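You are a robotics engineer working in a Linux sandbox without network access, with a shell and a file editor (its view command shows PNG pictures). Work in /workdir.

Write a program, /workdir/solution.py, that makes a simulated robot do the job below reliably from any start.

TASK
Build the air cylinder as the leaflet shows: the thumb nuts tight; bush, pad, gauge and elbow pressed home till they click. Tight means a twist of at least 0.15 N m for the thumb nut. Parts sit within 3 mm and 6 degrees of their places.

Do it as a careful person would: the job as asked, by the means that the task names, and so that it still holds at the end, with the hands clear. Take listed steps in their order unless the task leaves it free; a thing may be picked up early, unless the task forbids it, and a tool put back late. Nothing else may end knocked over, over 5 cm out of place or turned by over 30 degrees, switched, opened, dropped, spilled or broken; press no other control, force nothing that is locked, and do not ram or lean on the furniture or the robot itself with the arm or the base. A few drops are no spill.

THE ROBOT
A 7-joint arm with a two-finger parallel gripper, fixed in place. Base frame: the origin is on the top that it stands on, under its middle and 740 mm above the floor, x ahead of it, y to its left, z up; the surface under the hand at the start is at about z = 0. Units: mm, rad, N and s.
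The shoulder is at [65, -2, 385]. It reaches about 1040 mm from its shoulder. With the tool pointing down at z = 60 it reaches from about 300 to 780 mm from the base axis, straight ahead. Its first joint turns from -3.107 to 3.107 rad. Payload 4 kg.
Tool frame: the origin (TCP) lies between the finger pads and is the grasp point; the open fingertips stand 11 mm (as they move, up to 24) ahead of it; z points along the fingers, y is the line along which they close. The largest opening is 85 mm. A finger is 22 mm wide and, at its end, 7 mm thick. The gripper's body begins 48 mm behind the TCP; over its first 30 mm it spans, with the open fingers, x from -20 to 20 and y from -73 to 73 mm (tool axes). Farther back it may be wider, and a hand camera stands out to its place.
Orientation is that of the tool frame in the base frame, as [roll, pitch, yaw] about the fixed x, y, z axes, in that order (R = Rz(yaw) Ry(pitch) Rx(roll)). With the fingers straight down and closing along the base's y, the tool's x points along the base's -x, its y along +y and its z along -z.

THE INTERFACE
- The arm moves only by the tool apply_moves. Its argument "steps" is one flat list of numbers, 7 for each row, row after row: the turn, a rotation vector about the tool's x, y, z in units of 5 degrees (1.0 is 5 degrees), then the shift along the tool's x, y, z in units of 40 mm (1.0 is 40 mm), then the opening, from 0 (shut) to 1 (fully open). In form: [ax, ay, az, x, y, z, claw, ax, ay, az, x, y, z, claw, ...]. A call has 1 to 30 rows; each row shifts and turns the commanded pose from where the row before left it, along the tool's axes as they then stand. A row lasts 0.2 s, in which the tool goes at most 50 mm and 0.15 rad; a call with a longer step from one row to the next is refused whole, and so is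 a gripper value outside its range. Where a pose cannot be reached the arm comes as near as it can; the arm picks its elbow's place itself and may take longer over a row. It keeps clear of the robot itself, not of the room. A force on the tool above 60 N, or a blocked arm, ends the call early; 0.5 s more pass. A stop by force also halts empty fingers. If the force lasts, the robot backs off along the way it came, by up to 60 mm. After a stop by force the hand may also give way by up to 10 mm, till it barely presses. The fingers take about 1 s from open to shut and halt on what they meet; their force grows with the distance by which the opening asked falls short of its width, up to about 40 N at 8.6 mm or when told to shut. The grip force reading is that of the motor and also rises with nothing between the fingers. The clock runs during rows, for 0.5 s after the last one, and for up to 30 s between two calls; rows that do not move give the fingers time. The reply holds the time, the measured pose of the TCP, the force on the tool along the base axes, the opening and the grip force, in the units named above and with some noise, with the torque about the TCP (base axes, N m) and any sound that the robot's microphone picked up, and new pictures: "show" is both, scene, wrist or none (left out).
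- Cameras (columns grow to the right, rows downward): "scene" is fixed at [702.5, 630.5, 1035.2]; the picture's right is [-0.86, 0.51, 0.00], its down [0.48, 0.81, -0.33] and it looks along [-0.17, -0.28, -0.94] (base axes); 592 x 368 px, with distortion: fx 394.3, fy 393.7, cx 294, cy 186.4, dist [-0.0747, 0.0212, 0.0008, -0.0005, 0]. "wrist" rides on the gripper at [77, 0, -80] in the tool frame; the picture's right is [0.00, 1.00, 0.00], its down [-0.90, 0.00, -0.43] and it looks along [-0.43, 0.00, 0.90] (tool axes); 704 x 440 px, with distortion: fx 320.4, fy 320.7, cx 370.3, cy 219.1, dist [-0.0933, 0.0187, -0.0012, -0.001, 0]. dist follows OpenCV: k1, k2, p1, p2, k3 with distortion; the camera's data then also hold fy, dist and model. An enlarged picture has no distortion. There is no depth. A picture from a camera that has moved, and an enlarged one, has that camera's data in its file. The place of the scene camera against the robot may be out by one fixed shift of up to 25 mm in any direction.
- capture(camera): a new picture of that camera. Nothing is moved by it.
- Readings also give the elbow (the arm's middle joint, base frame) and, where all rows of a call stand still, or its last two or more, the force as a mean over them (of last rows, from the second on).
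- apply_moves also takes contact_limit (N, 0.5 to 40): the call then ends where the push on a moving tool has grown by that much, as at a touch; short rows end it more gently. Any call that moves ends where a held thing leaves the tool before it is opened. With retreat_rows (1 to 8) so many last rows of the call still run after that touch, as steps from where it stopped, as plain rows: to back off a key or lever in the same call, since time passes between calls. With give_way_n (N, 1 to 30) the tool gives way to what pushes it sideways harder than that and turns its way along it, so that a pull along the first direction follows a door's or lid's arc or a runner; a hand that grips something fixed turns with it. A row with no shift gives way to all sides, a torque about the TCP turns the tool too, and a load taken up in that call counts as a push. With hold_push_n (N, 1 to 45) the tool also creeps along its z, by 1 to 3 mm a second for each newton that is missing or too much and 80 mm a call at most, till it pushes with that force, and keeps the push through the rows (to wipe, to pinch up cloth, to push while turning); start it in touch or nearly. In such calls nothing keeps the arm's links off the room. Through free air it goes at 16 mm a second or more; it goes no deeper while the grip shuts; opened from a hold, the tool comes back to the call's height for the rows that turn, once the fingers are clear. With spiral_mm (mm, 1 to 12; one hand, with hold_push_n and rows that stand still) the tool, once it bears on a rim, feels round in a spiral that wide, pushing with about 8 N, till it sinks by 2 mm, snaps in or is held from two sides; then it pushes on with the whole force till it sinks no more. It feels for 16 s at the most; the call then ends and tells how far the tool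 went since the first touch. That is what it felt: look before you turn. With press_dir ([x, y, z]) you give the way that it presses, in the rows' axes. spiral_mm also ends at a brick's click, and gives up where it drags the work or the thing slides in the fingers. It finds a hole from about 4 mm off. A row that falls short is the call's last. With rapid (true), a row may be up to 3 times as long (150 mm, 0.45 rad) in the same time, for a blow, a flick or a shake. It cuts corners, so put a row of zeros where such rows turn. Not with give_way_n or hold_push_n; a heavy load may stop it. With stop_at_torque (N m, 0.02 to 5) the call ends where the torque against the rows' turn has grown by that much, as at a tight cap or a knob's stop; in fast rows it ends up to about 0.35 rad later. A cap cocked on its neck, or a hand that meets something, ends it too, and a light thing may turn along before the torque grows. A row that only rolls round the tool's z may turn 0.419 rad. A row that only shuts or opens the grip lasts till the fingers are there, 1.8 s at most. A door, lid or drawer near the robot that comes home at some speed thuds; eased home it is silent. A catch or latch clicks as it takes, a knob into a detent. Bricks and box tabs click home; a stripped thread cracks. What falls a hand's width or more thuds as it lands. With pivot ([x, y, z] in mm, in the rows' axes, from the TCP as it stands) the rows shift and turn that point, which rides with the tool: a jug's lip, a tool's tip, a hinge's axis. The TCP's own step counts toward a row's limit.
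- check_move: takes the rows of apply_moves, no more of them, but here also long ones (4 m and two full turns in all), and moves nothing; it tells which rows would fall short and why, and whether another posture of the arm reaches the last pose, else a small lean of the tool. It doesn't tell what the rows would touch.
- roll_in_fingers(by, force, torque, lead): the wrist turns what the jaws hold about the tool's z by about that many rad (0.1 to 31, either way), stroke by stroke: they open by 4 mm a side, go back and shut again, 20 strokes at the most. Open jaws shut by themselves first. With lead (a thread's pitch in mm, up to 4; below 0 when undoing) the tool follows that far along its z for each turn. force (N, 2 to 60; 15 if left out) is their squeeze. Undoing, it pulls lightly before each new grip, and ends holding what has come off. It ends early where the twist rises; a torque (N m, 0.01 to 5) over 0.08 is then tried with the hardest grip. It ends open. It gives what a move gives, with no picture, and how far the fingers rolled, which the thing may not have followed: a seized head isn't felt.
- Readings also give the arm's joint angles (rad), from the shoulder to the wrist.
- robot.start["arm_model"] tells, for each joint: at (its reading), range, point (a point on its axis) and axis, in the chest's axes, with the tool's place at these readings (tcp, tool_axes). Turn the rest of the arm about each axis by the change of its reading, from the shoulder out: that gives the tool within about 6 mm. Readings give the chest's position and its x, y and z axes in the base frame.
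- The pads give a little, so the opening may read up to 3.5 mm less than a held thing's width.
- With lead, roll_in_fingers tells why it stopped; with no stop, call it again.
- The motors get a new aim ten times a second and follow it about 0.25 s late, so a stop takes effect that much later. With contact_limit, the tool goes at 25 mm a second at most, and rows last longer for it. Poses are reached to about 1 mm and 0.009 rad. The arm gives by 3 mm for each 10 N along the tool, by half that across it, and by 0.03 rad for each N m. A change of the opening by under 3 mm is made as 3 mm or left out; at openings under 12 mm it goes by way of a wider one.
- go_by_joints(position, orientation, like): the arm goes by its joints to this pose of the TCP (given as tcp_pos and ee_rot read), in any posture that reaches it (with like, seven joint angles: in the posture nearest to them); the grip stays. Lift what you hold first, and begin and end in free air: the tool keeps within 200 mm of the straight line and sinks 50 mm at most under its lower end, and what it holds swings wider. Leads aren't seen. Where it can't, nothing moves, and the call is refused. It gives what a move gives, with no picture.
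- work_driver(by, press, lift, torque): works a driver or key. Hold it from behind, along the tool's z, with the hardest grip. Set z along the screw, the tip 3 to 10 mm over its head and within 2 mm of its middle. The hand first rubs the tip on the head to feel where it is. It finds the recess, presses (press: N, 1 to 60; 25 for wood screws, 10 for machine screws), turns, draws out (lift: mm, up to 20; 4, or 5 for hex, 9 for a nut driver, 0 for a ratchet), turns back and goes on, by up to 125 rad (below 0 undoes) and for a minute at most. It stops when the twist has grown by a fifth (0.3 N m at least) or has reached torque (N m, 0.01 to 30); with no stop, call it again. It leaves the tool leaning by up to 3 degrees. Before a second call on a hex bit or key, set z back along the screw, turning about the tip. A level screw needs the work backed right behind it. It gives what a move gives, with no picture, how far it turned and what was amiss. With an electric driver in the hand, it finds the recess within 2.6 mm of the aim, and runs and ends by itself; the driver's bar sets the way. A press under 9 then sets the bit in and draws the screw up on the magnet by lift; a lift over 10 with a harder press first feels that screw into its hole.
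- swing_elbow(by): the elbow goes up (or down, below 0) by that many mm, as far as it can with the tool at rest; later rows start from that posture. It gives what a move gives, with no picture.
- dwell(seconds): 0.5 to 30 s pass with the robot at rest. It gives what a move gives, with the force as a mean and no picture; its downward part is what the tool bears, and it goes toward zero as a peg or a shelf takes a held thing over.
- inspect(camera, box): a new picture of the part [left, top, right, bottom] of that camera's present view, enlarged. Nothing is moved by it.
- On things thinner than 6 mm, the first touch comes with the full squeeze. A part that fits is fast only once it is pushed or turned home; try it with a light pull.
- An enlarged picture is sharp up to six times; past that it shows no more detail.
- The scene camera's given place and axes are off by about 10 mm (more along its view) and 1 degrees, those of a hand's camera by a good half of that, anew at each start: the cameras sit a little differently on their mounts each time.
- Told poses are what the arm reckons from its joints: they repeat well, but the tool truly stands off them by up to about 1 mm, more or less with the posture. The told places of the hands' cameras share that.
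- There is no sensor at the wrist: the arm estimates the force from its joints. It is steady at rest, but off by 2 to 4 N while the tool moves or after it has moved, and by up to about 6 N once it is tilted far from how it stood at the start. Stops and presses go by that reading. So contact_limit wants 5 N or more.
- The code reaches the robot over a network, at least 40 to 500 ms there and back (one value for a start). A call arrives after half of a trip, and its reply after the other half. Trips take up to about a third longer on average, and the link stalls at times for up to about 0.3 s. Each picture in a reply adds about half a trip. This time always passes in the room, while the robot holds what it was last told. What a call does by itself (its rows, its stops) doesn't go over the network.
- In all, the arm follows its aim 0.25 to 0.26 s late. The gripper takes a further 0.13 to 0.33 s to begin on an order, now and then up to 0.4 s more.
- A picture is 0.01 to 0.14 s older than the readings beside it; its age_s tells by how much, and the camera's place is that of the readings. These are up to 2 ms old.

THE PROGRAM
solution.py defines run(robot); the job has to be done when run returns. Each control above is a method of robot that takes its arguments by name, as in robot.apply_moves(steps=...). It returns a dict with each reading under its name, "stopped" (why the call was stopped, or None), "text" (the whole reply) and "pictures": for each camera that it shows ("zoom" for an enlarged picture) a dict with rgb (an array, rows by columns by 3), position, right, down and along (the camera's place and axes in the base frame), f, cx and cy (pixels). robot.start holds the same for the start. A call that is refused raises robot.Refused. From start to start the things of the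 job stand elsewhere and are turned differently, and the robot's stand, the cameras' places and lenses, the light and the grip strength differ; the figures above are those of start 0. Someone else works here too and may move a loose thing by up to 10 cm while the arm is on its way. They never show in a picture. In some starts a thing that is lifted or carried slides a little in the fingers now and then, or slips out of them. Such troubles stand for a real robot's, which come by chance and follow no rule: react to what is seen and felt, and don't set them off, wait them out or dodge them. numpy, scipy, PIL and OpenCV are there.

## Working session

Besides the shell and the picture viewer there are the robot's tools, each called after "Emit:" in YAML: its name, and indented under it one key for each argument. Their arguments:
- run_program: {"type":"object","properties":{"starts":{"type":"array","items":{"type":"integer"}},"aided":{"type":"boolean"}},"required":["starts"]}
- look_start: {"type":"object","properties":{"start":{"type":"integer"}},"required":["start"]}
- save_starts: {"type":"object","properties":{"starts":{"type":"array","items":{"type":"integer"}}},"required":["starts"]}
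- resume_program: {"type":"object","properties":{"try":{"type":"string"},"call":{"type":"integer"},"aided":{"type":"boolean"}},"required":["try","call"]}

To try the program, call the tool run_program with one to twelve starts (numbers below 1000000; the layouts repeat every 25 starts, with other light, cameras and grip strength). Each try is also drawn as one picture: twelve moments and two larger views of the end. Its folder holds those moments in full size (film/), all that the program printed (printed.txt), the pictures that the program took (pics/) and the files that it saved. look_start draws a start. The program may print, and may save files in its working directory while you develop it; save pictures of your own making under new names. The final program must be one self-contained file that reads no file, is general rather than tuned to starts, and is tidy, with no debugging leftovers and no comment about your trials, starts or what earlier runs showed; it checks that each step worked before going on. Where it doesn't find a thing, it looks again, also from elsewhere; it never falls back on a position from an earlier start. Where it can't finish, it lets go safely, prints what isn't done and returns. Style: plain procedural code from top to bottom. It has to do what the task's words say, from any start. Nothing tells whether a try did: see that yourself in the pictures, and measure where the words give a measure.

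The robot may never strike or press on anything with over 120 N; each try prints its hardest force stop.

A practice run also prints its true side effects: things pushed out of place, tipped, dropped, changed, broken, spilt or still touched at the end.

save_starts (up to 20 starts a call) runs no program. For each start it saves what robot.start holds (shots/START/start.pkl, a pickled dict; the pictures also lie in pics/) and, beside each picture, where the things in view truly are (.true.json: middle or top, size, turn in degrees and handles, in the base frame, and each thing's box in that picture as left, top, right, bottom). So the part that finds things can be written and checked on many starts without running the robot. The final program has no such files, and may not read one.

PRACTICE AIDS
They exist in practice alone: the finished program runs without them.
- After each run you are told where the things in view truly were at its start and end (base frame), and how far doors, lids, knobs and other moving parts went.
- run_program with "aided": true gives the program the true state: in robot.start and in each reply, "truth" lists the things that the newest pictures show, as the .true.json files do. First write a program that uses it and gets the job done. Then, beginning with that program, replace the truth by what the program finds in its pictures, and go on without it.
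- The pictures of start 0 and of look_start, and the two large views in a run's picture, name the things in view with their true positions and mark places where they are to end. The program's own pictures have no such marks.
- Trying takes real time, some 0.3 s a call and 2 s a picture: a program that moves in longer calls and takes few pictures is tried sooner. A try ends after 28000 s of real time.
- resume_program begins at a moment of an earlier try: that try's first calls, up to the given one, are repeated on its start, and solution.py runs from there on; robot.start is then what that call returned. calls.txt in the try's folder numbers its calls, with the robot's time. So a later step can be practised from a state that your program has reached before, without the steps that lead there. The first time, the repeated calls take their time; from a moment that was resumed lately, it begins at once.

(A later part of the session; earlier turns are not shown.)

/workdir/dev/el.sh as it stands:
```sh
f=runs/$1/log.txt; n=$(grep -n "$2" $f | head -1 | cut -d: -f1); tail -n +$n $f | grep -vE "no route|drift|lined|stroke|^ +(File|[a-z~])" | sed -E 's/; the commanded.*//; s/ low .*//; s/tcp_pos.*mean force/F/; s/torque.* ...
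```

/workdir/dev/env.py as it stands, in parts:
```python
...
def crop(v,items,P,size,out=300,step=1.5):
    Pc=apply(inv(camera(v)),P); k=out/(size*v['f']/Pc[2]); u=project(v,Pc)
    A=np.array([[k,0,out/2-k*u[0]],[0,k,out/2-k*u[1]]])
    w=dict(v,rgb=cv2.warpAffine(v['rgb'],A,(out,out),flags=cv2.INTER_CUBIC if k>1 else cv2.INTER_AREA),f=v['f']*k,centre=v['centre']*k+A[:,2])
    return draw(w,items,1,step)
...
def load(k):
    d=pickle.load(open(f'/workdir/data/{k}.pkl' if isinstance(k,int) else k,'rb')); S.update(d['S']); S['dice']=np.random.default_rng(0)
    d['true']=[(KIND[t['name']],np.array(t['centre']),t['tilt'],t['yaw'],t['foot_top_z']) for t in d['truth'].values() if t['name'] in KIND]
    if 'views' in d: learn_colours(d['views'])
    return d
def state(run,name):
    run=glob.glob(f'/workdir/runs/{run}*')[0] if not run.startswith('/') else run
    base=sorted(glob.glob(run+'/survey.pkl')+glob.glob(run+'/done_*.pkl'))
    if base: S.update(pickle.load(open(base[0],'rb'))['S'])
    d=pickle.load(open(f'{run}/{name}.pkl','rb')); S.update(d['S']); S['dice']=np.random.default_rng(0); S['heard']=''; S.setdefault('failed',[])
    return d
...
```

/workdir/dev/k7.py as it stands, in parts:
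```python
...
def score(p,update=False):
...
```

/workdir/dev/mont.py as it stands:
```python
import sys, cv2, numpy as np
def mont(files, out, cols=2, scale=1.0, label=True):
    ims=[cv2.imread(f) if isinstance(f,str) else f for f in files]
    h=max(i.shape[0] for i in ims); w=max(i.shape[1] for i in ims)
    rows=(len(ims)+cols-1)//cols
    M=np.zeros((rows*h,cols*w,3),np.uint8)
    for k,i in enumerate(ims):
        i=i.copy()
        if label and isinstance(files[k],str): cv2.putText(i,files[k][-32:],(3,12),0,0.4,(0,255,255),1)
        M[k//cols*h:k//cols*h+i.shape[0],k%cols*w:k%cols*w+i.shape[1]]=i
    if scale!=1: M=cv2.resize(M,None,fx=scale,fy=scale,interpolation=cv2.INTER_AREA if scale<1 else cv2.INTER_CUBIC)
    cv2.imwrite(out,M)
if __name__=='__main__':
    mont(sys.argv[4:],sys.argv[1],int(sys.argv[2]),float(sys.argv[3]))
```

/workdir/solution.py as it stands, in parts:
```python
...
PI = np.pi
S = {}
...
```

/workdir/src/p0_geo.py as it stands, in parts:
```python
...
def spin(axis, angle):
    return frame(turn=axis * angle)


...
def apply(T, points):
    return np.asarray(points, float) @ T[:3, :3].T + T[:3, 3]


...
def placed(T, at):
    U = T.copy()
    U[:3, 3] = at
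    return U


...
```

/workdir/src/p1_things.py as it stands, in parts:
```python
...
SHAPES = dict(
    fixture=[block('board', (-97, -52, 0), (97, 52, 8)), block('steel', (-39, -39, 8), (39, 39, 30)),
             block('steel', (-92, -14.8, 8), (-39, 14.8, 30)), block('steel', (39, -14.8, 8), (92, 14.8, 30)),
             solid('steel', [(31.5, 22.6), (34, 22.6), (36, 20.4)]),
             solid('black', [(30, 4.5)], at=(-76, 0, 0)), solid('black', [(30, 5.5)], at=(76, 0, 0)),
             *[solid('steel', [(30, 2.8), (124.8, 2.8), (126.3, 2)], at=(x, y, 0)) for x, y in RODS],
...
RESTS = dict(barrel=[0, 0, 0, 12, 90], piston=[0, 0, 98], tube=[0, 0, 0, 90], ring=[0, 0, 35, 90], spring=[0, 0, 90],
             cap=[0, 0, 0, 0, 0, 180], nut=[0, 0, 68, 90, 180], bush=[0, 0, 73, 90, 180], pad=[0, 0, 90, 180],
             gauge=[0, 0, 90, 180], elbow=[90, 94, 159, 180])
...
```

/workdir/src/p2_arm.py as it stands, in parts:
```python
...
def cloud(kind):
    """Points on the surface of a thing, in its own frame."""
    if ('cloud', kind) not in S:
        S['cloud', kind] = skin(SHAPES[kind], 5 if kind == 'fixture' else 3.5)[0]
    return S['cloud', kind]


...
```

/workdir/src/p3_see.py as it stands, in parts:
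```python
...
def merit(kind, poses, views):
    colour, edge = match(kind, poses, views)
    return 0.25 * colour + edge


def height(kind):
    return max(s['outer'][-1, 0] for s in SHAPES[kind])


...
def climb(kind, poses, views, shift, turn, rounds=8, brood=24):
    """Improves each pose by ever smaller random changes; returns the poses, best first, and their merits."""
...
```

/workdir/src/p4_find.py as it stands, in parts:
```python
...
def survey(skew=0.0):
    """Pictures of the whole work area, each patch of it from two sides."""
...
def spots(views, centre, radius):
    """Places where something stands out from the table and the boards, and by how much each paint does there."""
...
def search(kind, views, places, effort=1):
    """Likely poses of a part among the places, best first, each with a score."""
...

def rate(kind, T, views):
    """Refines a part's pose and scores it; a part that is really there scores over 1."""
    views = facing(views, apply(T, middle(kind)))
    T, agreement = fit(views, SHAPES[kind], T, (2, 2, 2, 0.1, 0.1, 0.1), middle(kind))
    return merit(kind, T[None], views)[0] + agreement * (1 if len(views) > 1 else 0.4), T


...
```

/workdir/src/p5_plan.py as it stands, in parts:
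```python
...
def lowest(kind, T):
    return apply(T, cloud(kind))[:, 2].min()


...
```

```bash
cd /workdir && cat > /tmp/e.py <<'E'
exec(open('/workdir/dev/env.py').read())
d=state('035_start21','locate311'); views=d['views']
T0=max(d['found'],key=lambda f:f[0])[1]; p=apply(T0,Z*10)
print([(round(s,2),np.degrees(np.arccos(T[2,2])).round(),T[:3,3].round(1)) for s,T in d['found']])
for e in (3,10):
    f=search('nut',views,spots(views,p,40),e); print(e,[(round(s,2),np.degrees(np.arccos(T[2,2])).round(),apply(T,Z*10).round(1)) for s,T in f[:3]])
for v in views:
    f=search('nut',[v],spots([v],p,40),3); print([(round(s,2),np.degrees(np.arccos(T[2,2])).round(),apply(T,Z*10).round(1),T[:3,2]) for s,T in f[:1]])
E
python3 /tmp/e.py; for k in 6 7 12 16 24; do grep -E "turned|resisted" runs/035_start$k/log.txt | sed -E 's/^\[[0-9]+ ([0-9]+)s\] +/\1 /' | cut -c1-75 | paste - - | awk '{print}' | cut -c1-150 > /tmp/t$k; wc -l /tmp/t$k; done; cat /tmp/t6
```

```text
[(np.float64(1.2), np.float64(17.0), array([ 691.2, -107.2,   -1.1])), (np.float64(1.15), np.float64(31.0), array([ 678.7, -108.7,   -0.6])), (np.float64(1.11), np.float64(161.0), array([ 689.7, -110.1,   20.8])), (np.float64(1.08), np.float64(66.0), array([ 697.3, -109.4,    6.8])), (np.float64(-0.2), np.float64(7.0), array([685. , -85.1,  -0.9]))]
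3 [(np.float64(1.22), np.float64(18.0), array([ 688.3, -107.1,    8.3])), (np.float64(1.17), np.float64(158.0), array([ 685.4, -106.1,   10.1])), (np.float64(1.16), np.float64(29.0), array([ 683.9, -107.7,    7.9]))]
10 [(np.float64(1.69), np.float64(89.0), array([ 685.7, -107. ,   11.4])), (np.float64(1.2), np.float64(16.0), array([ 688.1, -107.1,    8.3])), (np.float64(1.2), np.float64(150.0), array([ 685.8, -106.4,   10.6]))]
[(np.float64(1.18), np.float64(1.0), array([668.8, -41.7,  13.4]), array([ 0.01, -0.02,  1.  ]))]
[(np.float64(0.84), np.float64(25.0), array([ 684.9, -107.6,    8.4]), array([0.41, 0.09, 0.91]))]
15 /tmp/t6
27 /tmp/t7
12 /tmp/t12
13 /tmp/t16
12 /tmp/t24
1172 turned 2.80 False 0.03 22.00 36.20	1188 resisted 1 [([499.0, 204.0, 126.0], 0, 158.0)]
1200 turned 2.80 False 0.32 21.30 36.70	1212 resisted 4 [([499.0, 204.0, 126.0], 0, 105.0)]
1234 turned 2.80 False 0.42 21.70 36.80	1249 resisted 2 [([499.0, 142.0, 126.0], 0, -105.0)]
1261 turned 2.80 False 0.20 21.70 36.60	1275 resisted 4 [([499.0, 142.0, 126.0], 0, -111.0)]
1293 turned 2.80 False 0.03 22.00 36.60	1309 resisted 2 [([561.0, 204.0, 127.0], 0, 119.0)]
1323 turned 2.80 False 0.28 22.00 36.50	1337 resisted 3 [([561.0, 204.0, 126.0], 0, 86.0)]
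1357 turned 2.80 False 0.22 22.00 37.00	1372 resisted 3 [([561.0, 142.0, 126.0], 0, 101.0)]
1391 turned 2.80 True 0.09 21.70 37.10	1405 resisted 3 [([499.0, 204.0, 126.0], 0, 105.0)]
1425 turned 2.80 False -0.04 21.70 36.70	1438 resisted 4 [([499.0, 142.0, 126.0], 0, -111.0)]
1466 turned 2.80 False 0.36 21.30 36.70	1478 resisted 4 [([561.0, 204.0, 126.0], 0, 77.0)]
1496 turned 2.80 True 0.03 21.30 36.60	1510 resisted 4 [([561.0, 142.0, 126.0], 0, 87.0)]
1535 turned 2.80 False 0.26 21.30 36.90	1548 resisted 4 [([499.0, 204.0, 126.0], 0, 105.0)]
1567 turned 2.80 True 0.03 21.30 36.70	1580 resisted 4 [([499.0, 142.0, 126.0], 0, -112.0)]
1601 turned 2.80 True 0.05 21.70 36.90	1614 resisted 4 [([561.0, 204.0, 126.0], 0, 75.0)]
1640 turned 2.80 False 0.28 21.70 36.80	1653 resisted 4 [([561.0, 142.0, 126.0], 0, 81.0)]
```

```bash
cd /workdir && sh dev/el.sh 035_start6 "^\[331 " 16 150; echo; sh dev/el.sh 035_start16 "^\[434 " 12 150; echo;  sh dev/el.sh 035_start5 "^\[8[0-9] " 12 150; cat > /tmp/e.py <<'E'
exec(open('/workdir/dev/env.py').read())
out=[]
for run,name in (('035_start6','locate331'),('035_start6','locate342'),('035_start6','load351'),('035_start16','locate434'),('035_start16','load444'),('035_start5','locate86'),('035_start24','locate166'),('028_start2','locate61')):
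    try: d=state(run,name)
    except Exception as e: print(e); continue
    k=d['kind']
    for v in d['views'][:2]:
        if name.startswith('load'):
            T=v['tool']@d['found']; out.append(crop(v,[(SHAPES[k],T)],apply(T,Z*10),60,380))
        else:
            T=max(d['found'],key=lambda f:f[0])[1]; out.append(crop(v,[(SHAPES[k],T)],apply(T,Z*height(k)/2),50+height(k),380))
out+=[out[0]*0]*(-len(out)%5)
cv2.imwrite('/tmp/a.png',np.vstack([np.hstack(out[i:i+5]) for i in range(0,len(out),5)]))
E
python3 /tmp/e.py
```

```text
[331 748s] < go_by_joints None q [ 0.5 0.4 -0.1 1.4 0. 1.3 -0. ] F [ 1.7 1.6 -1.8] | 
[333 755s] pick nut agree 0.36 merit 0.07 shift [ 0.6 0. -0.1] open 36.20
[336 760s] gripped 12 of 22.20 off [-0.2 0.9 -0.3] 36.90
[342 772s] locate nut 91 [1.07, 1.05, 1.03, 0.95]
[342 772s] at [422.3 106.4 21.4] tilt 169.07
[342 772s] plan bench 6.39 22.20 [21, 60] -159.58
[344 776s] pick nut agree 0.52 merit 0.38 shift [0.2 0.4 0.2] open 28.20
[347 781s] gripped 23.60 of 22.20 off [-0.3 0.4 0.3] 36.70
[351 790s] load nut 0.44 0.42 shift [ 0.3 -0. -0.2] turn [-0. -9.1 0. ] w 23.60
[361 808s] locate nut 91 [1.81, 1.44, 1.04]
[361 808s] at [313.5 -14.1 0.7] tilt 0.52
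[361 808s] plan seat 2.59 22.20 [15, 15] 95.69
[363 812s] pick nut agree 0.89 merit 0.87 shift [ 0.4 0.1 -0. ] open 36.20
[366 816s] gripped 21.30 of 22.20 off [0.4 0.7 0.1] 36.40
[371 826s] load nut 0.88 0.88 shift [-0.5 -0.2 1.3] turn [ 0.2 -0.4 -0.1] w 21.30
[373 830s] lowered to 121.38 of 116 off [-1. 1.4] F [-1. 1.7 1. ]

[434 968s] locate nut 91 [1.2, 1.2, 1.16, 0.98]
[434 968s] at [554.3 -22.6 22. ] tilt 158.95
[434 968s] plan bench 4.02 22.20 [40, 30] 21.98
[436 974s] pick nut agree 0.51 merit 0.51 shift [ 0.5 0.5 -0.1] open 36.20
[439 978s] gripped 23.60 of 22.20 off [-0. 0.1 0.6] 39.40
[444 990s] load nut 0.47 0.41 shift [ 0.9 -0.2 -0.8] turn [ 0. -1.9 -0. ] w 23.60
[453 1004s] locate nut 91 [1.62, 1.18, 1.16, 1.14]
[453 1004s] at [537.9 -76.2 7.1] tilt 69.45
[453 1004s] plan seat 3.95 22.20 [17, 60] -88.95
[455 1006s] pick nut agree 0.90 merit 0.66 shift [ 0. -0.1 -0.2] open 36.20
[458 1010s] gripped 21.90 of 22.20 off [-0.3 0.3 0.1] 38.10
[466 1026s] load nut 0.82 0.84 shift [-0. -0.3 -0.8] turn [ 0.1 0.3 -0.1] w 21.90

[82 197s] locate nut 91 [1.14, 1.14, 1.13, 1.13]
[82 197s] at [476.4 359.1 6.1] tilt 59.36
[86 203s] locate nut 91 [1.21, 1.12, 1.08, 1.05]
[86 203s] at [475.3 357.9 5.9] tilt 74.58
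[88 210s] pick nut agree 0.50 merit 0.39 shift [ 0.5 -0.7 -0. ] open 36.20
[91 214s] gripped 22.10 of 22.20 off [-0. 0.3 -0.7] 45.10
[93 217s] < apply_moves stopped in row 4: the held thing left the tool
[94 220s] TROUBLE the nut slipped out of the fingers
[99 232s] locate nut 91 [1.82, 1.17, 1.09, 1.09]
[99 232s] at [467.2 344.6 6.3] tilt 66.25
[101 240s] pick nut agree 0.88 merit 0.70 shift [-0.1 0.1 -0.1] open 36.20
[104 244s] gripped 21.80 of 22.20 off [-0.4 0.4 0.2] 44.80
[Errno 2] No such file or directory: '/workdir/runs/035_start6/locate331.pkl'
```

View /tmp/a.png

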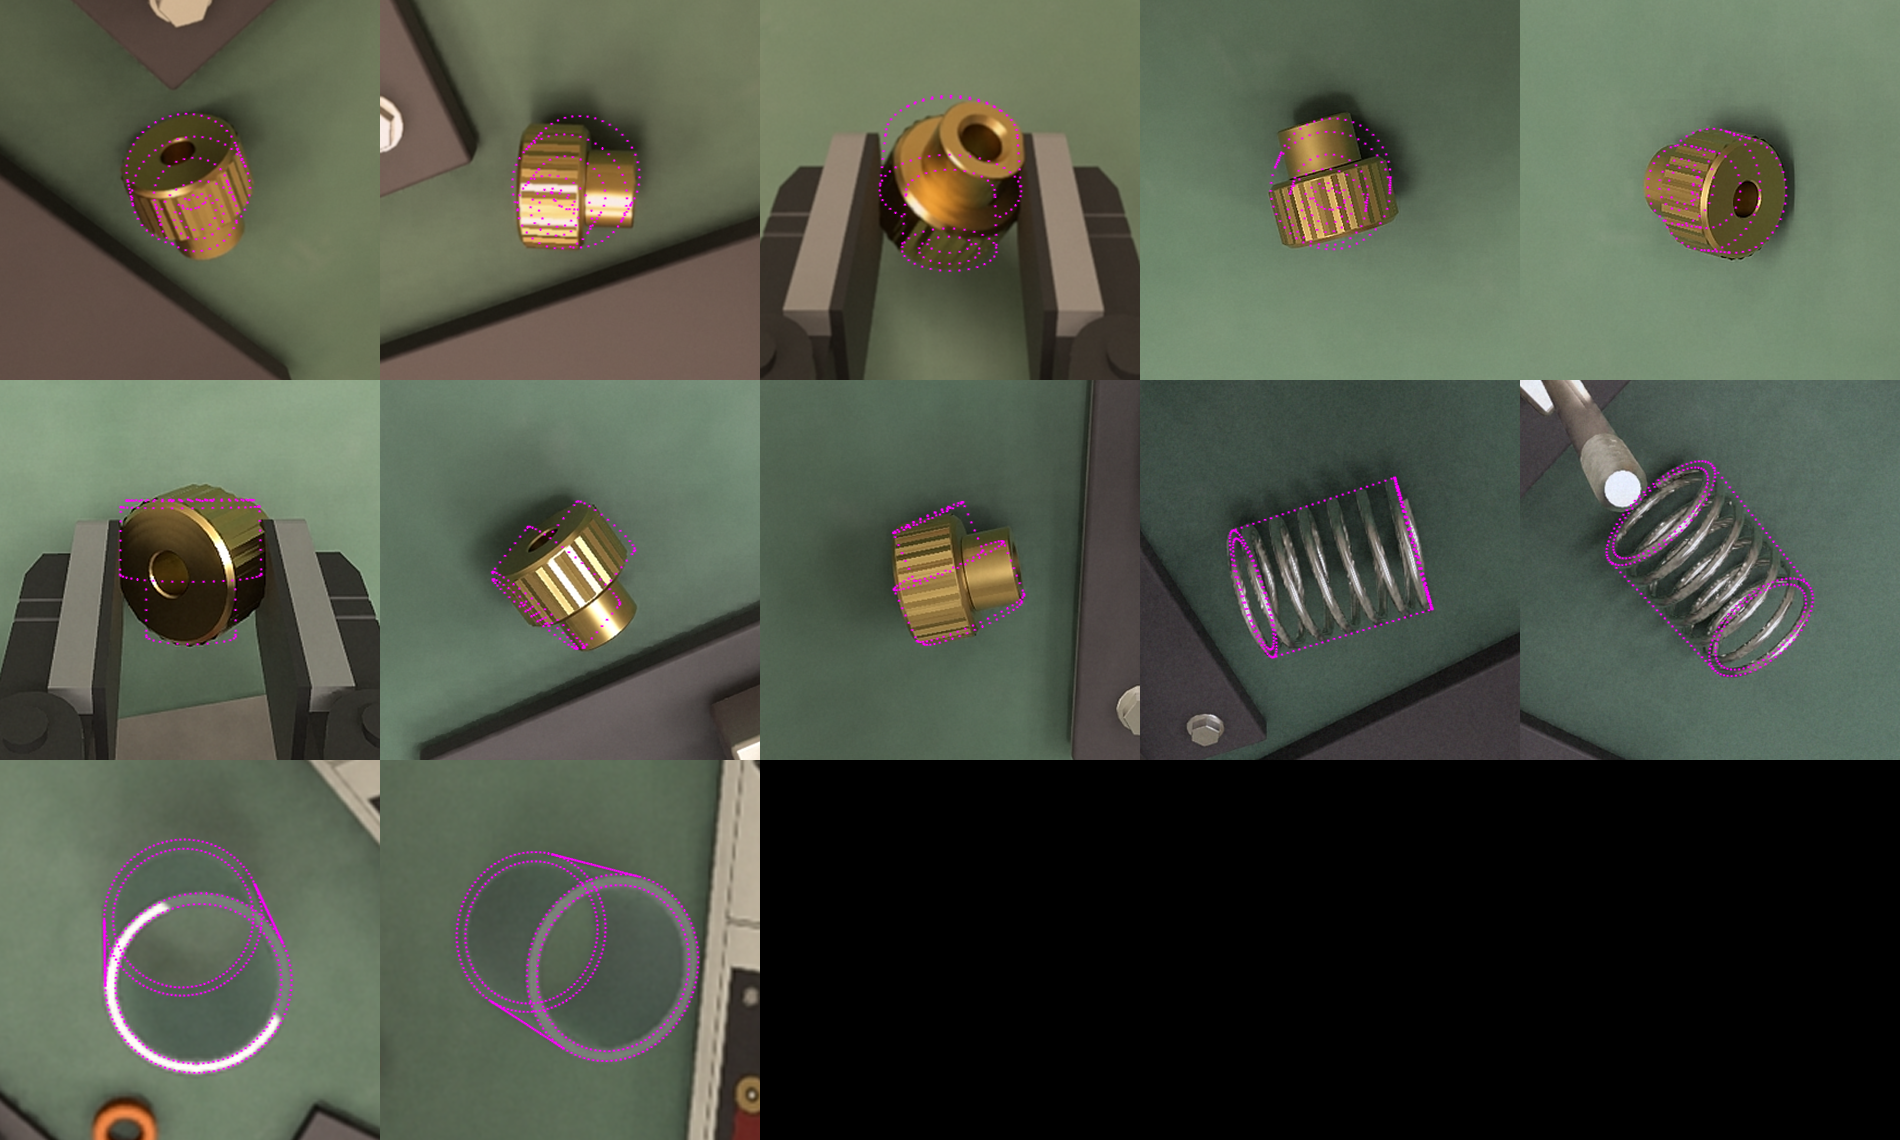

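```bash
cd /workdir && python3 - <<'E'
p='src/p4_find.py'; s=open(p).read()
s=s.replace('''def rate(kind, T, views):''','''def other_ways(kind, T, views):
    """The likeliest ways in which a part that was seen at about the pose T may rest there, each with a score."""
    body, found = cloud(kind), []
    centre, floor = apply(T, body.mean(0)), apply(T, body)[:, 2].min()
    rolls = dict(elbow=np.arange(12) * PI / 6, cap=[0, PI / 4]).get(kind, [0])
    for tilt in np.radians(sorted(set(RESTS[kind]))):
        poses = [spin(Z, yaw) @ spin(Y, tilt) @ spin(Z, roll) for yaw in np.arange(24) * PI / 12 for roll in rolls]
        poses = np.array([placed(R, (centre - apply(R, body.mean(0))) * (1, 1, 0) + (floor - lowest(kind, R)) * Z) for R in poses])
        poses, _ = climb(kind, poses[np.argsort(-merit(kind, poses, views))[:48]], views, (2, 2, 2), (0.04, 0.04, 0.12), 6, 16)
        found += [rate(kind, U, views) for U in poses[:2]]
    return found


def rate(kind, T, views):''')
open(p,'w').write(s)
E
cat > dev/n1.py <<'E'
exec(open('/workdir/dev/env.py').read())
import re
for run in sorted(glob.glob('/workdir/runs/035*')):
    base=pickle.load(open(run+'/survey.pkl','rb'))['S']
    for f in sorted(glob.glob(run+'/locate*.pkl')):
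        d=pickle.load(open(f,'rb'))
        if not d['found']: continue
        s0,T0=max(d['found'],key=lambda f:f[0])
        if s0<0.7 or (s0>1.5 and abs(T0[2,2])>0.98) or d['kind'] not in sys.argv[1:]: continue
        S.update(base); S.update(d['S']); t=time.time()
        s1,T1=max(other_ways(d['kind'],T0,d['views']),key=lambda f:f[0])
        print(run[-2:],f.split('/')[-1],d['kind'],round(s0,2),round(np.degrees(np.arccos(T0[2,2]))),'->',round(s1,2),round(np.degrees(np.arccos(T1[2,2]))),round(time.time()-t,1),'***' if abs(s1-s0)>0.1 else '')
E
python3 dev/n1.py nut bush pad gauge | cut -c1-80
```

```text
12 locate727.pkl bush 1.49 90 -> 1.45 90 0.8 
14 locate288.pkl nut 0.9 179 -> 0.85 4 0.3 
14 locate292.pkl nut 1.38 179 -> 1.38 179 0.5 
14 locate455.pkl nut 1.63 90 -> 1.61 90 0.4 
16 locate349.pkl nut 1.79 13 -> 1.78 13 0.4 
16 locate434.pkl nut 1.2 159 -> 1.8 64 0.4 ***
16 locate453.pkl nut 1.62 69 -> 1.63 69 0.4 
16 locate829.pkl bush 1.58 90 -> 1.54 90 0.4 
18 locate412.pkl nut 1.74 67 -> 1.77 67 0.4 
21 locate311.pkl nut 1.2 17 -> 1.74 89 0.4 ***
21 locate341.pkl nut 0.78 38 -> 0.76 64 0.2 
t5 locate279.pkl nut 1.63 90 -> 1.63 90 0.4 
t5 locate299.pkl nut 1.61 90 -> 1.62 90 0.4 
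t5 locate316.pkl nut 1.67 65 -> 1.67 64 0.4 
t5 locate320.pkl nut 1.81 64 -> 1.8 64 0.4 
t5 locate409.pkl nut 1.69 67 -> 1.7 67 0.4 
t5 locate82.pkl nut 1.14 59 -> 1.71 89 0.4 ***
t5 locate86.pkl nut 1.21 75 -> 1.64 90 0.4 ***
t5 locate99.pkl nut 1.82 66 -> 1.84 66 0.4 
t6 locate329.pkl nut 1.1 54 -> 1.61 90 0.4 ***
t6 locate342.pkl nut 1.07 169 -> 1.66 90 0.4 ***
t6 locate426.pkl nut 1.3 90 -> 1.57 90 0.4 ***
```

```bash
cd /workdir && wc -l src/*.py && cat build.py && cat src/p0_geo.py src/p1_things.py
```

```text
  211 src/p0_geo.py
   77 src/p1_things.py
  309 src/p2_arm.py
  268 src/p3_see.py
  292 src/p4_find.py
  280 src/p5_plan.py
  353 src/p6_hand.py
  201 src/p9_run.py
 1991 total
import glob,sys,re
src=''.join(open(f).read() for f in sorted(glob.glob('/workdir/src/p*.py')))
if len(sys.argv)>1 and sys.argv[1]=='final':
    src=re.sub(r'(?m)^\s*(note|keep)\(.*\)\n','',src)
else:
    src=src.replace("import itertools\n","import itertools, os\nos.environ['OPENBLAS_NUM_THREADS']='1'\n",1)+open('/workdir/dev/hook.py').read()
    for f in sys.argv[1:]: src+=open(f).read()
compile(src,'solution.py','exec')
open('/workdir/solution.py','w').write(src); print(len(src.split('\n')),'lines')
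"""Builds the air cylinder: finds the fixture and the parts with the hand camera, then fits them in the leaflet's order.

Lengths are in mm. A pose is a 4 x 4 matrix. A shape is a list of solids, each turned or drawn along its own z.
"""
import itertools

import cv2
import numpy as np
from scipy.spatial import cKDTree

X, Y, Z = np.eye(3)
PI = np.pi
S = {}


# ---------------------------------------------------------------- poses

def unit(v):
    return v / (np.linalg.norm(v, axis=-1, keepdims=True) + 1e-12)


def wrap(angle):
    return (angle + PI) % (2 * PI) - PI


def frame(at=(0, 0, 0), turn=(0, 0, 0)):
    """The pose at a point, turned by a rotation vector."""
    T = np.eye(4)
    T[:3, :3] = cv2.Rodrigues(np.array(turn, float))[0]
    T[:3, 3] = at
    return T


def spin(axis, angle):
    return frame(turn=axis * angle)


def turns(vectors):
    """Rotation matrices of many rotation vectors."""
    a = np.linalg.norm(vectors, axis=1)[:, None, None]
    K = np.cross(np.eye(3), unit(vectors)[:, None])
    return np.eye(3) + np.sin(a) * K + (1 - np.cos(a)) * K @ K


def inv(T):
    U = np.eye(4)
    U[:3, :3] = T[:3, :3].T
    U[:3, 3] = -T[:3, :3].T @ T[:3, 3]
    return U


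def apply(T, points):
    return np.asarray(points, float) @ T[:3, :3].T + T[:3, 3]


def turn_of(T):
    return cv2.Rodrigues(np.ascontiguousarray(T[:3, :3]))[0].ravel()


def angle_between(a, b):
    return np.arccos(np.clip(unit(a) @ unit(b), -1, 1))


def swing(a, b):
    """The shortest turn that takes direction a to direction b."""
    axis = np.cross(a, b)
    return spin(unit(axis) if np.linalg.norm(axis) > 1e-9 else X, angle_between(a, b))


def placed(T, at):
    U = T.copy()
    U[:3, 3] = at
    return U


def heading(v):
    return np.arctan2(v[1], v[0])


def circle(count):
    a = np.arange(count) * 2 * PI / count
    return np.c_[np.cos(a), np.sin(a), 0 * a]


# ---------------------------------------------------------------- shapes

def solid(colour, outer, bore=None, corners=None, at=(0, 0, 0), turn=(0, 0, 0)):
    """Outer and bore are lists of (z, radius). With corners it is a prism; with one outer pair, a flat mark."""
    return dict(colour=colour, outer=np.array(outer, float), bore=None if bore is None else np.array(bore, float),
                corners=None if corners is None else np.array(corners, float), pose=frame(at, turn))


def block(colour, low, high, bore=None):
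    (x0, y0, z0), (x1, y1, z1) = low, high
    return solid(colour, [(z0, 1), (z1, 1)], bore, [(x0, y0), (x1, y0), (x1, y1), (x0, y1)])


def moved(shape, T):
    return [dict(s, pose=T @ s['pose']) for s in shape]


def sides(s):
    return zip(s['corners'], np.roll(s['corners'], -1, 0))


def inside(s, P, margin=0.0):
    """Which of the points, given in the solid's own frame, lie in it."""
    z, rho = P[..., 2], np.hypot(P[..., 0], P[..., 1])
    ok = (z > s['outer'][0, 0] + margin) & (z < s['outer'][-1, 0] - margin)
    if s['corners'] is None:
        ok &= rho < np.interp(z, *s['outer'].T) - margin
    else:
        for a, b in sides(s):
            n = unit(np.array([b[1] - a[1], a[0] - b[0]]))
            ok &= P[..., 0] * n[0] + P[..., 1] * n[1] < a @ n - margin
    if s['bore'] is not None:
        ok &= rho > np.interp(z, *s['bore'].T) + margin
    return ok


def bounds(s):
    c = s['outer'][:, 1].max() * np.array([[-1, -1], [1, 1]]) if s['corners'] is None else s['corners']
    return np.r_[c.min(0), s['outer'][0, 0]], np.r_[c.max(0), s['outer'][-1, 0]]


def hidden(shape, P, eye):
    """Which of the points the shape hides from the eye."""
    out = np.zeros(len(P), bool)
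    for s in shape:
        if s['colour'] in SEE_THROUGH or len(s['outer']) == 1:
            continue
        U = inv(s['pose'])
        p = apply(U, P)
        d = unit(apply(U, eye) - p) + 1e-9
        a, b = ((end - p) / d for end in bounds(s))
        near, far = np.minimum(a, b).max(1).clip(0), np.maximum(a, b).min(1)
        k = np.flatnonzero((far > near + 0.2) & ~out)
        if len(k):
            t = near[k, None] + (far - near)[k, None] * np.linspace(0.2, 0.99, 12) ** 2
            out[k] = inside(s, p[k, None] + t[..., None] * d[k, None], 0.08).any(1)
    return out


def spread(a, b, step):
    """Evenly spaced points between a and b."""
    n = max(1, round(np.linalg.norm(b - a) / step))
    return a + np.outer((np.arange(n) + 0.5) / n, b - a)


def outline(shape, eye, step, screens=()):
    """Points on the edges that the eye sees, and the edges' directions there."""
    points, tangents = [], []
    for s in shape:
        eye_here, outer = apply(inv(s['pose']), eye), s['outer']
        rings, lines = [] if s['bore'] is None else list(s['bore']), []
        if s['corners'] is None:
            rings += list(outer)
            for (z0, r0), (z1, r1) in zip(outer, outer[1:]):
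                c = (r0 + (r1 - r0) / (z1 - z0) * (eye_here[2] - z0)) / (np.hypot(*eye_here[:2]) + 1e-9)
                if z1 - z0 > 2.5 and abs(c) < 1:
                    for a in heading(eye_here) + np.arccos(c) * np.array([-1, 1]):
                        out = np.array([np.cos(a), np.sin(a), 0])
                        lines.append((r0 * out + z0 * Z, r1 * out + z1 * Z))
        else:
            for a, b in sides(s):
                lines += [(np.r_[a, z], np.r_[b, z]) for z in outer[:, 0]]
                lines.append((np.r_[a, outer[0, 0]], np.r_[a, outer[-1, 0]]))
        pieces = [(spread(a, b, step), unit(b - a)) for a, b in lines]
        for z, r in rings:
            out = circle(max(8, int(2 * PI * r / step)))
            pieces.append((r * out + z * Z, out[:, [1, 0, 2]] * [-1, 1, 0]))
        points.append(apply(s['pose'], np.vstack([p for p, _ in pieces])))
        tangents.append(np.vstack([d + 0 * p for p, d in pieces]) @ s['pose'][:3, :3].T)
    points, tangents = np.vstack(points), np.vstack(tangents)
    seen = ~hidden([*shape, *screens], points, eye)
    return points[seen], tangents[seen]


def skin(shape, step):
    """Points about a step apart on the shape's surface, with their normals and the number of their solid."""
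    rows = []
    for number, s in enumerate(shape):
        if len(s['outer']) == 1:
            continue
        pieces = []
        if s['corners'] is None:
            bore = s['outer'][[0, -1]] * [1, 0] if s['bore'] is None else s['bore']
            profile = np.vstack([s['outer'], bore[::-1], s['outer'][:1]])
            for a, b in zip(profile, profile[1:]):
                dz, dr = unit(b - a)
                for z, r in spread(a, b, step):
                    if r > 0 and np.linalg.norm(b - a) > 0.3 * step:
                        out = circle(max(6, int(2 * PI * r / step)))
                        pieces.append((r * out + z * Z, dz * out - dr * Z))
        else:
            low, high = bounds(s)
            for a, b in sides(s):
                for z in spread(low[2:], high[2:], step):
                    pieces.append((spread(np.r_[a, z], np.r_[b, z], step), unit(np.cross(np.r_[b - a, 0], Z))))
            xs, ys = (spread(low[i:i + 1], high[i:i + 1], step) for i in (0, 1))
            sheet = np.stack(np.meshgrid(xs, ys, (low[2] + high[2]) / 2), -1).reshape(-1, 3)
            sheet = sheet[inside(s, sheet)] * [1, 1, 0]
            pieces += [(sheet + low[2] * Z, -Z), (sheet + high[2] * Z, Z)]
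        for p, n in pieces:
            rows.append(np.c_[apply(s['pose'], p), (n + 0 * p) @ s['pose'][:3, :3].T, np.full(len(p), number)])
    rows = np.vstack(rows)
    for s in shape:
        rows = rows[~inside(s, apply(inv(s['pose']), rows[:, :3] + 0.2 * rows[:, 3:6]))]
    return rows[:, :3], rows[:, 3:6], rows[:, 6].astype(int)


# ---------------------------------------------------------------- the things of the job

SEE_THROUGH = ('glass', 'wire')
RODS = [(-31, -31), (31, 31), (31, -31), (-31, 31)]
HEXAGON = circle(6)[:, [1, 0]][::-1]
FORWARD = dict(at=(0, 0, 28), turn=(PI / 2, 0, 0))

# Each shape stands as in the finished cylinder, with its foot at z = 0. The fixture's y points to the leaflet.
SHAPES = dict(
    fixture=[block('board', (-97, -52, 0), (97, 52, 8)), block('steel', (-39, -39, 8), (39, 39, 30)),
             block('steel', (-92, -14.8, 8), (-39, 14.8, 30)), block('steel', (39, -14.8, 8), (92, 14.8, 30)),
             solid('steel', [(31.5, 22.6), (34, 22.6), (36, 20.4)]),
             solid('black', [(30, 4.5)], at=(-76, 0, 0)), solid('black', [(30, 5.5)], at=(76, 0, 0)),
             *[solid('steel', [(30, 2.8), (124.8, 2.8), (126.3, 2)], at=(x, y, 0)) for x, y in RODS],
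             *[solid('steel', [(8.8, 5.5)], at=(x, y, 0)) for x in (-84, 84) for y in (-38, 38)]],
    barrel=[solid('glass', [(0, 27), (70, 27)], [(0, 24), (70, 24)])],
    piston=[solid('steel', [(0, 21), (1, 21.8), (4, 21.8)]), solid('black', [(4, 22.5), (9.5, 22.5)]),
            solid('steel', [(9.5, 21.8), (14, 21.8)]), solid('steel', [(14, 6), (121, 6), (122, 5)]),
            solid('steel', [(122, 4), (129.7, 4), (131, 2.7)])],
    tube=[solid('blue', [(0, 11), (1.3, 12.4), (18.7, 12.4), (20, 11)], [(0, 7.7), (1.2, 6.5), (18.8, 6.5), (20, 7.7)])],
    ring=[solid('orange', [(0, 10.5), (1, 11.5), (9, 11.5), (10, 10.5)], [(0, 7.7), (1.2, 6.5), (8.8, 6.5), (10, 7.7)])],
    spring=[solid('wire', [(1.2, 15.9), (41.6, 15.9)], [(1.2, 13.9), (41.6, 13.9)])],
    cap=[solid('red', [(0, 20.4), (2, 22.6), (6, 22.6)], [(0, 9.2), (6, 9.2)]),
         block('red', (-40, -40, 6), (40, 40, 22), [(6, 9.2), (22, 9.2)]),
         solid('red', [(22, 15), (34, 15)], [(22, 9.2), (33, 9.2), (34, 10.3)]),
         *[solid('black', [(22, 3.8)], at=(x, y, 0)) for x, y in RODS]],
    nut=[solid('brass', [(0, 7), (9.5, 7)], [(0, 4.5), (1.2, 3.3), (9.5, 3.3)]),
         solid('brass', [(9.5, 11.1), (20, 11), (21, 10.1)], [(9.5, 3.4), (21, 3.4)])],
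    bush=[solid('brass', [(0, 8), (1, 9), (16.3, 9)], [(0, 7.5), (1, 6.5), (16.3, 6.5)]),
          solid('brass', [(16.3, 14), (24, 14), (25, 13)], [(16.3, 6.5), (25, 6.7)])],
    pad=[solid('black', [(0, 9), (10.5, 9)], [(0, 4.2), (10.5, 4.2)]),
         solid('black', [(10.5, 15.8), (17.6, 16), (20, 13.5)])],
    gauge=[solid('brass', [(0, 2.8), (1.2, 4), (10.2, 4)]), solid('brass', [(10.2, 1), (17.5, 1)], corners=8.6 * HEXAGON),
           solid('black', [(17.5, 16.2), (19.4, 18), (33, 18)]), solid('white', [(33, 16.5), (34.2, 16.5)])],
    elbow=[solid('brass', [(0, 3.75), (1.25, 5), (10, 5)]), solid('brass', [(10, 1), (16, 1)], corners=9.3 * HEXAGON),
           solid('black', [(16, 8), (35, 8), (37, 6)]), solid('black', [(0, 6.5), (19.2, 6.5)], **FORWARD),
           solid('red', [(19.2, 5.9), (22, 5.9)], [(19.2, 2.75), (22, 2.75)], **FORWARD)])

ORDER = ['barrel', 'piston', 'tube', 'ring', 'spring', 'cap', 'nut', 'nut', 'nut', 'nut', 'bush', 'pad', 'gauge', 'elbow']

# The tilts, in degrees, at which each part comes to rest on a flat top, the usual ones more than once.
RESTS = dict(barrel=[0, 0, 0, 12, 90], piston=[0, 0, 98], tube=[0, 0, 0, 90], ring=[0, 0, 35, 90], spring=[0, 0, 90],
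             cap=[0, 0, 0, 0, 0, 180], nut=[0, 0, 68, 90, 180], bush=[0, 0, 73, 90, 180], pad=[0, 0, 90, 180],
             gauge=[0, 0, 90, 180], elbow=[90, 94, 159, 180])

# Where the pads may press on a part: width, stretch of its axis, and the frame along whose y they close.
PLAIN = np.eye(4)
GRIPS = dict(barrel=[(54, 0, 70, PLAIN)], piston=[(12, 14, 121, PLAIN)], tube=[(24.6, 1, 19, PLAIN)],
             ring=[(23, 0.5, 9.5, PLAIN)], spring=[(32.6, 1, 42, PLAIN)],
             cap=[(30, 22, 34, spin(Z, a)) for a in (0, PI / 6, PI / 3)],
             nut=[(22.2, 10, 20.5, PLAIN)], bush=[(28, 16, 25, PLAIN), (18, 1, 16, PLAIN)], pad=[(32, 10, 18, PLAIN)],
             gauge=[(36, 18, 34, PLAIN)],
             elbow=[(27.2, 25.5, 30.5, frame((0, -5.6, 0))), (18.6, 10, 16, PLAIN),
                    *[(16, 17, 35, spin(Z, PI / 2 + a)) for a in (0, -0.5, 0.5)],
                    *[(13, 9, 19, frame(**FORWARD) @ spin(Z, a)) for a in (0, -0.4, 0.4)],
                    *[(10, 1, 9.5, spin(Z, a)) for a in (0, -0.4, 0.4)],
                    *[(37, -4, 4, frame((0, 0, 18.5), Z * a) @ spin(X, PI / 2)) for a in (0, PI / 2)]])

# Heights of a part's foot over the table: where it arrives, where it enters, where it is let go and where it ends.
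HEIGHTS = dict(barrel=(140, 36, 30, 30), piston=(140, 100, 36, 36), tube=(178, 167, 91, 50), ring=(178, 167, 100, 70),
               spring=(178, 167, 69, 50), cap=(180, 121, 94, 94), nut=(138, 126.3, 116, 116), bush=(178, 167, 112, 112),
               pad=(178, 167, 158, 158), gauge=(44, 30, 20, 20), elbow=(44, 30, 20, 20))
ENGAGED = dict(nut=127.5, bush=122, pad=165.3, gauge=28, elbow=28)
EITHER_END_UP = ('barrel', 'tube', 'ring', 'spring')
PRESSED = ('bush', 'pad', 'gauge', 'elbow')

# The nuts' thread: its pitch, the turns that bring a nut almost onto the cap, and the twist (N m) taken for tight.
PITCH, FREE_TURNS, TIGHT = 1.0, 5.9, 0.18

# The leaflet and the wall in the fixture's frame; the robot's stand, column and mast in the base frame.
LEAFLET = [solid('white', [(-170, 1), (170, 1)], corners=[(0, 232), (0, 400), (-275, 400), (-275, 335)],
                 turn=(0, PI / 2, 0))]
STAND = [block('black', (-90, -145, 96), (135, 212, 145)), solid('black', [(0, 125), (20, 125)]),
         solid('black', [(20, 60), (96, 60)], at=(0, 0, 0)), solid('white', [(145, 60), (440, 60)], at=(60, 0, 0)),
         solid('black', [(145, 28), (1000, 28)], at=(-38, 163, 0))]
```

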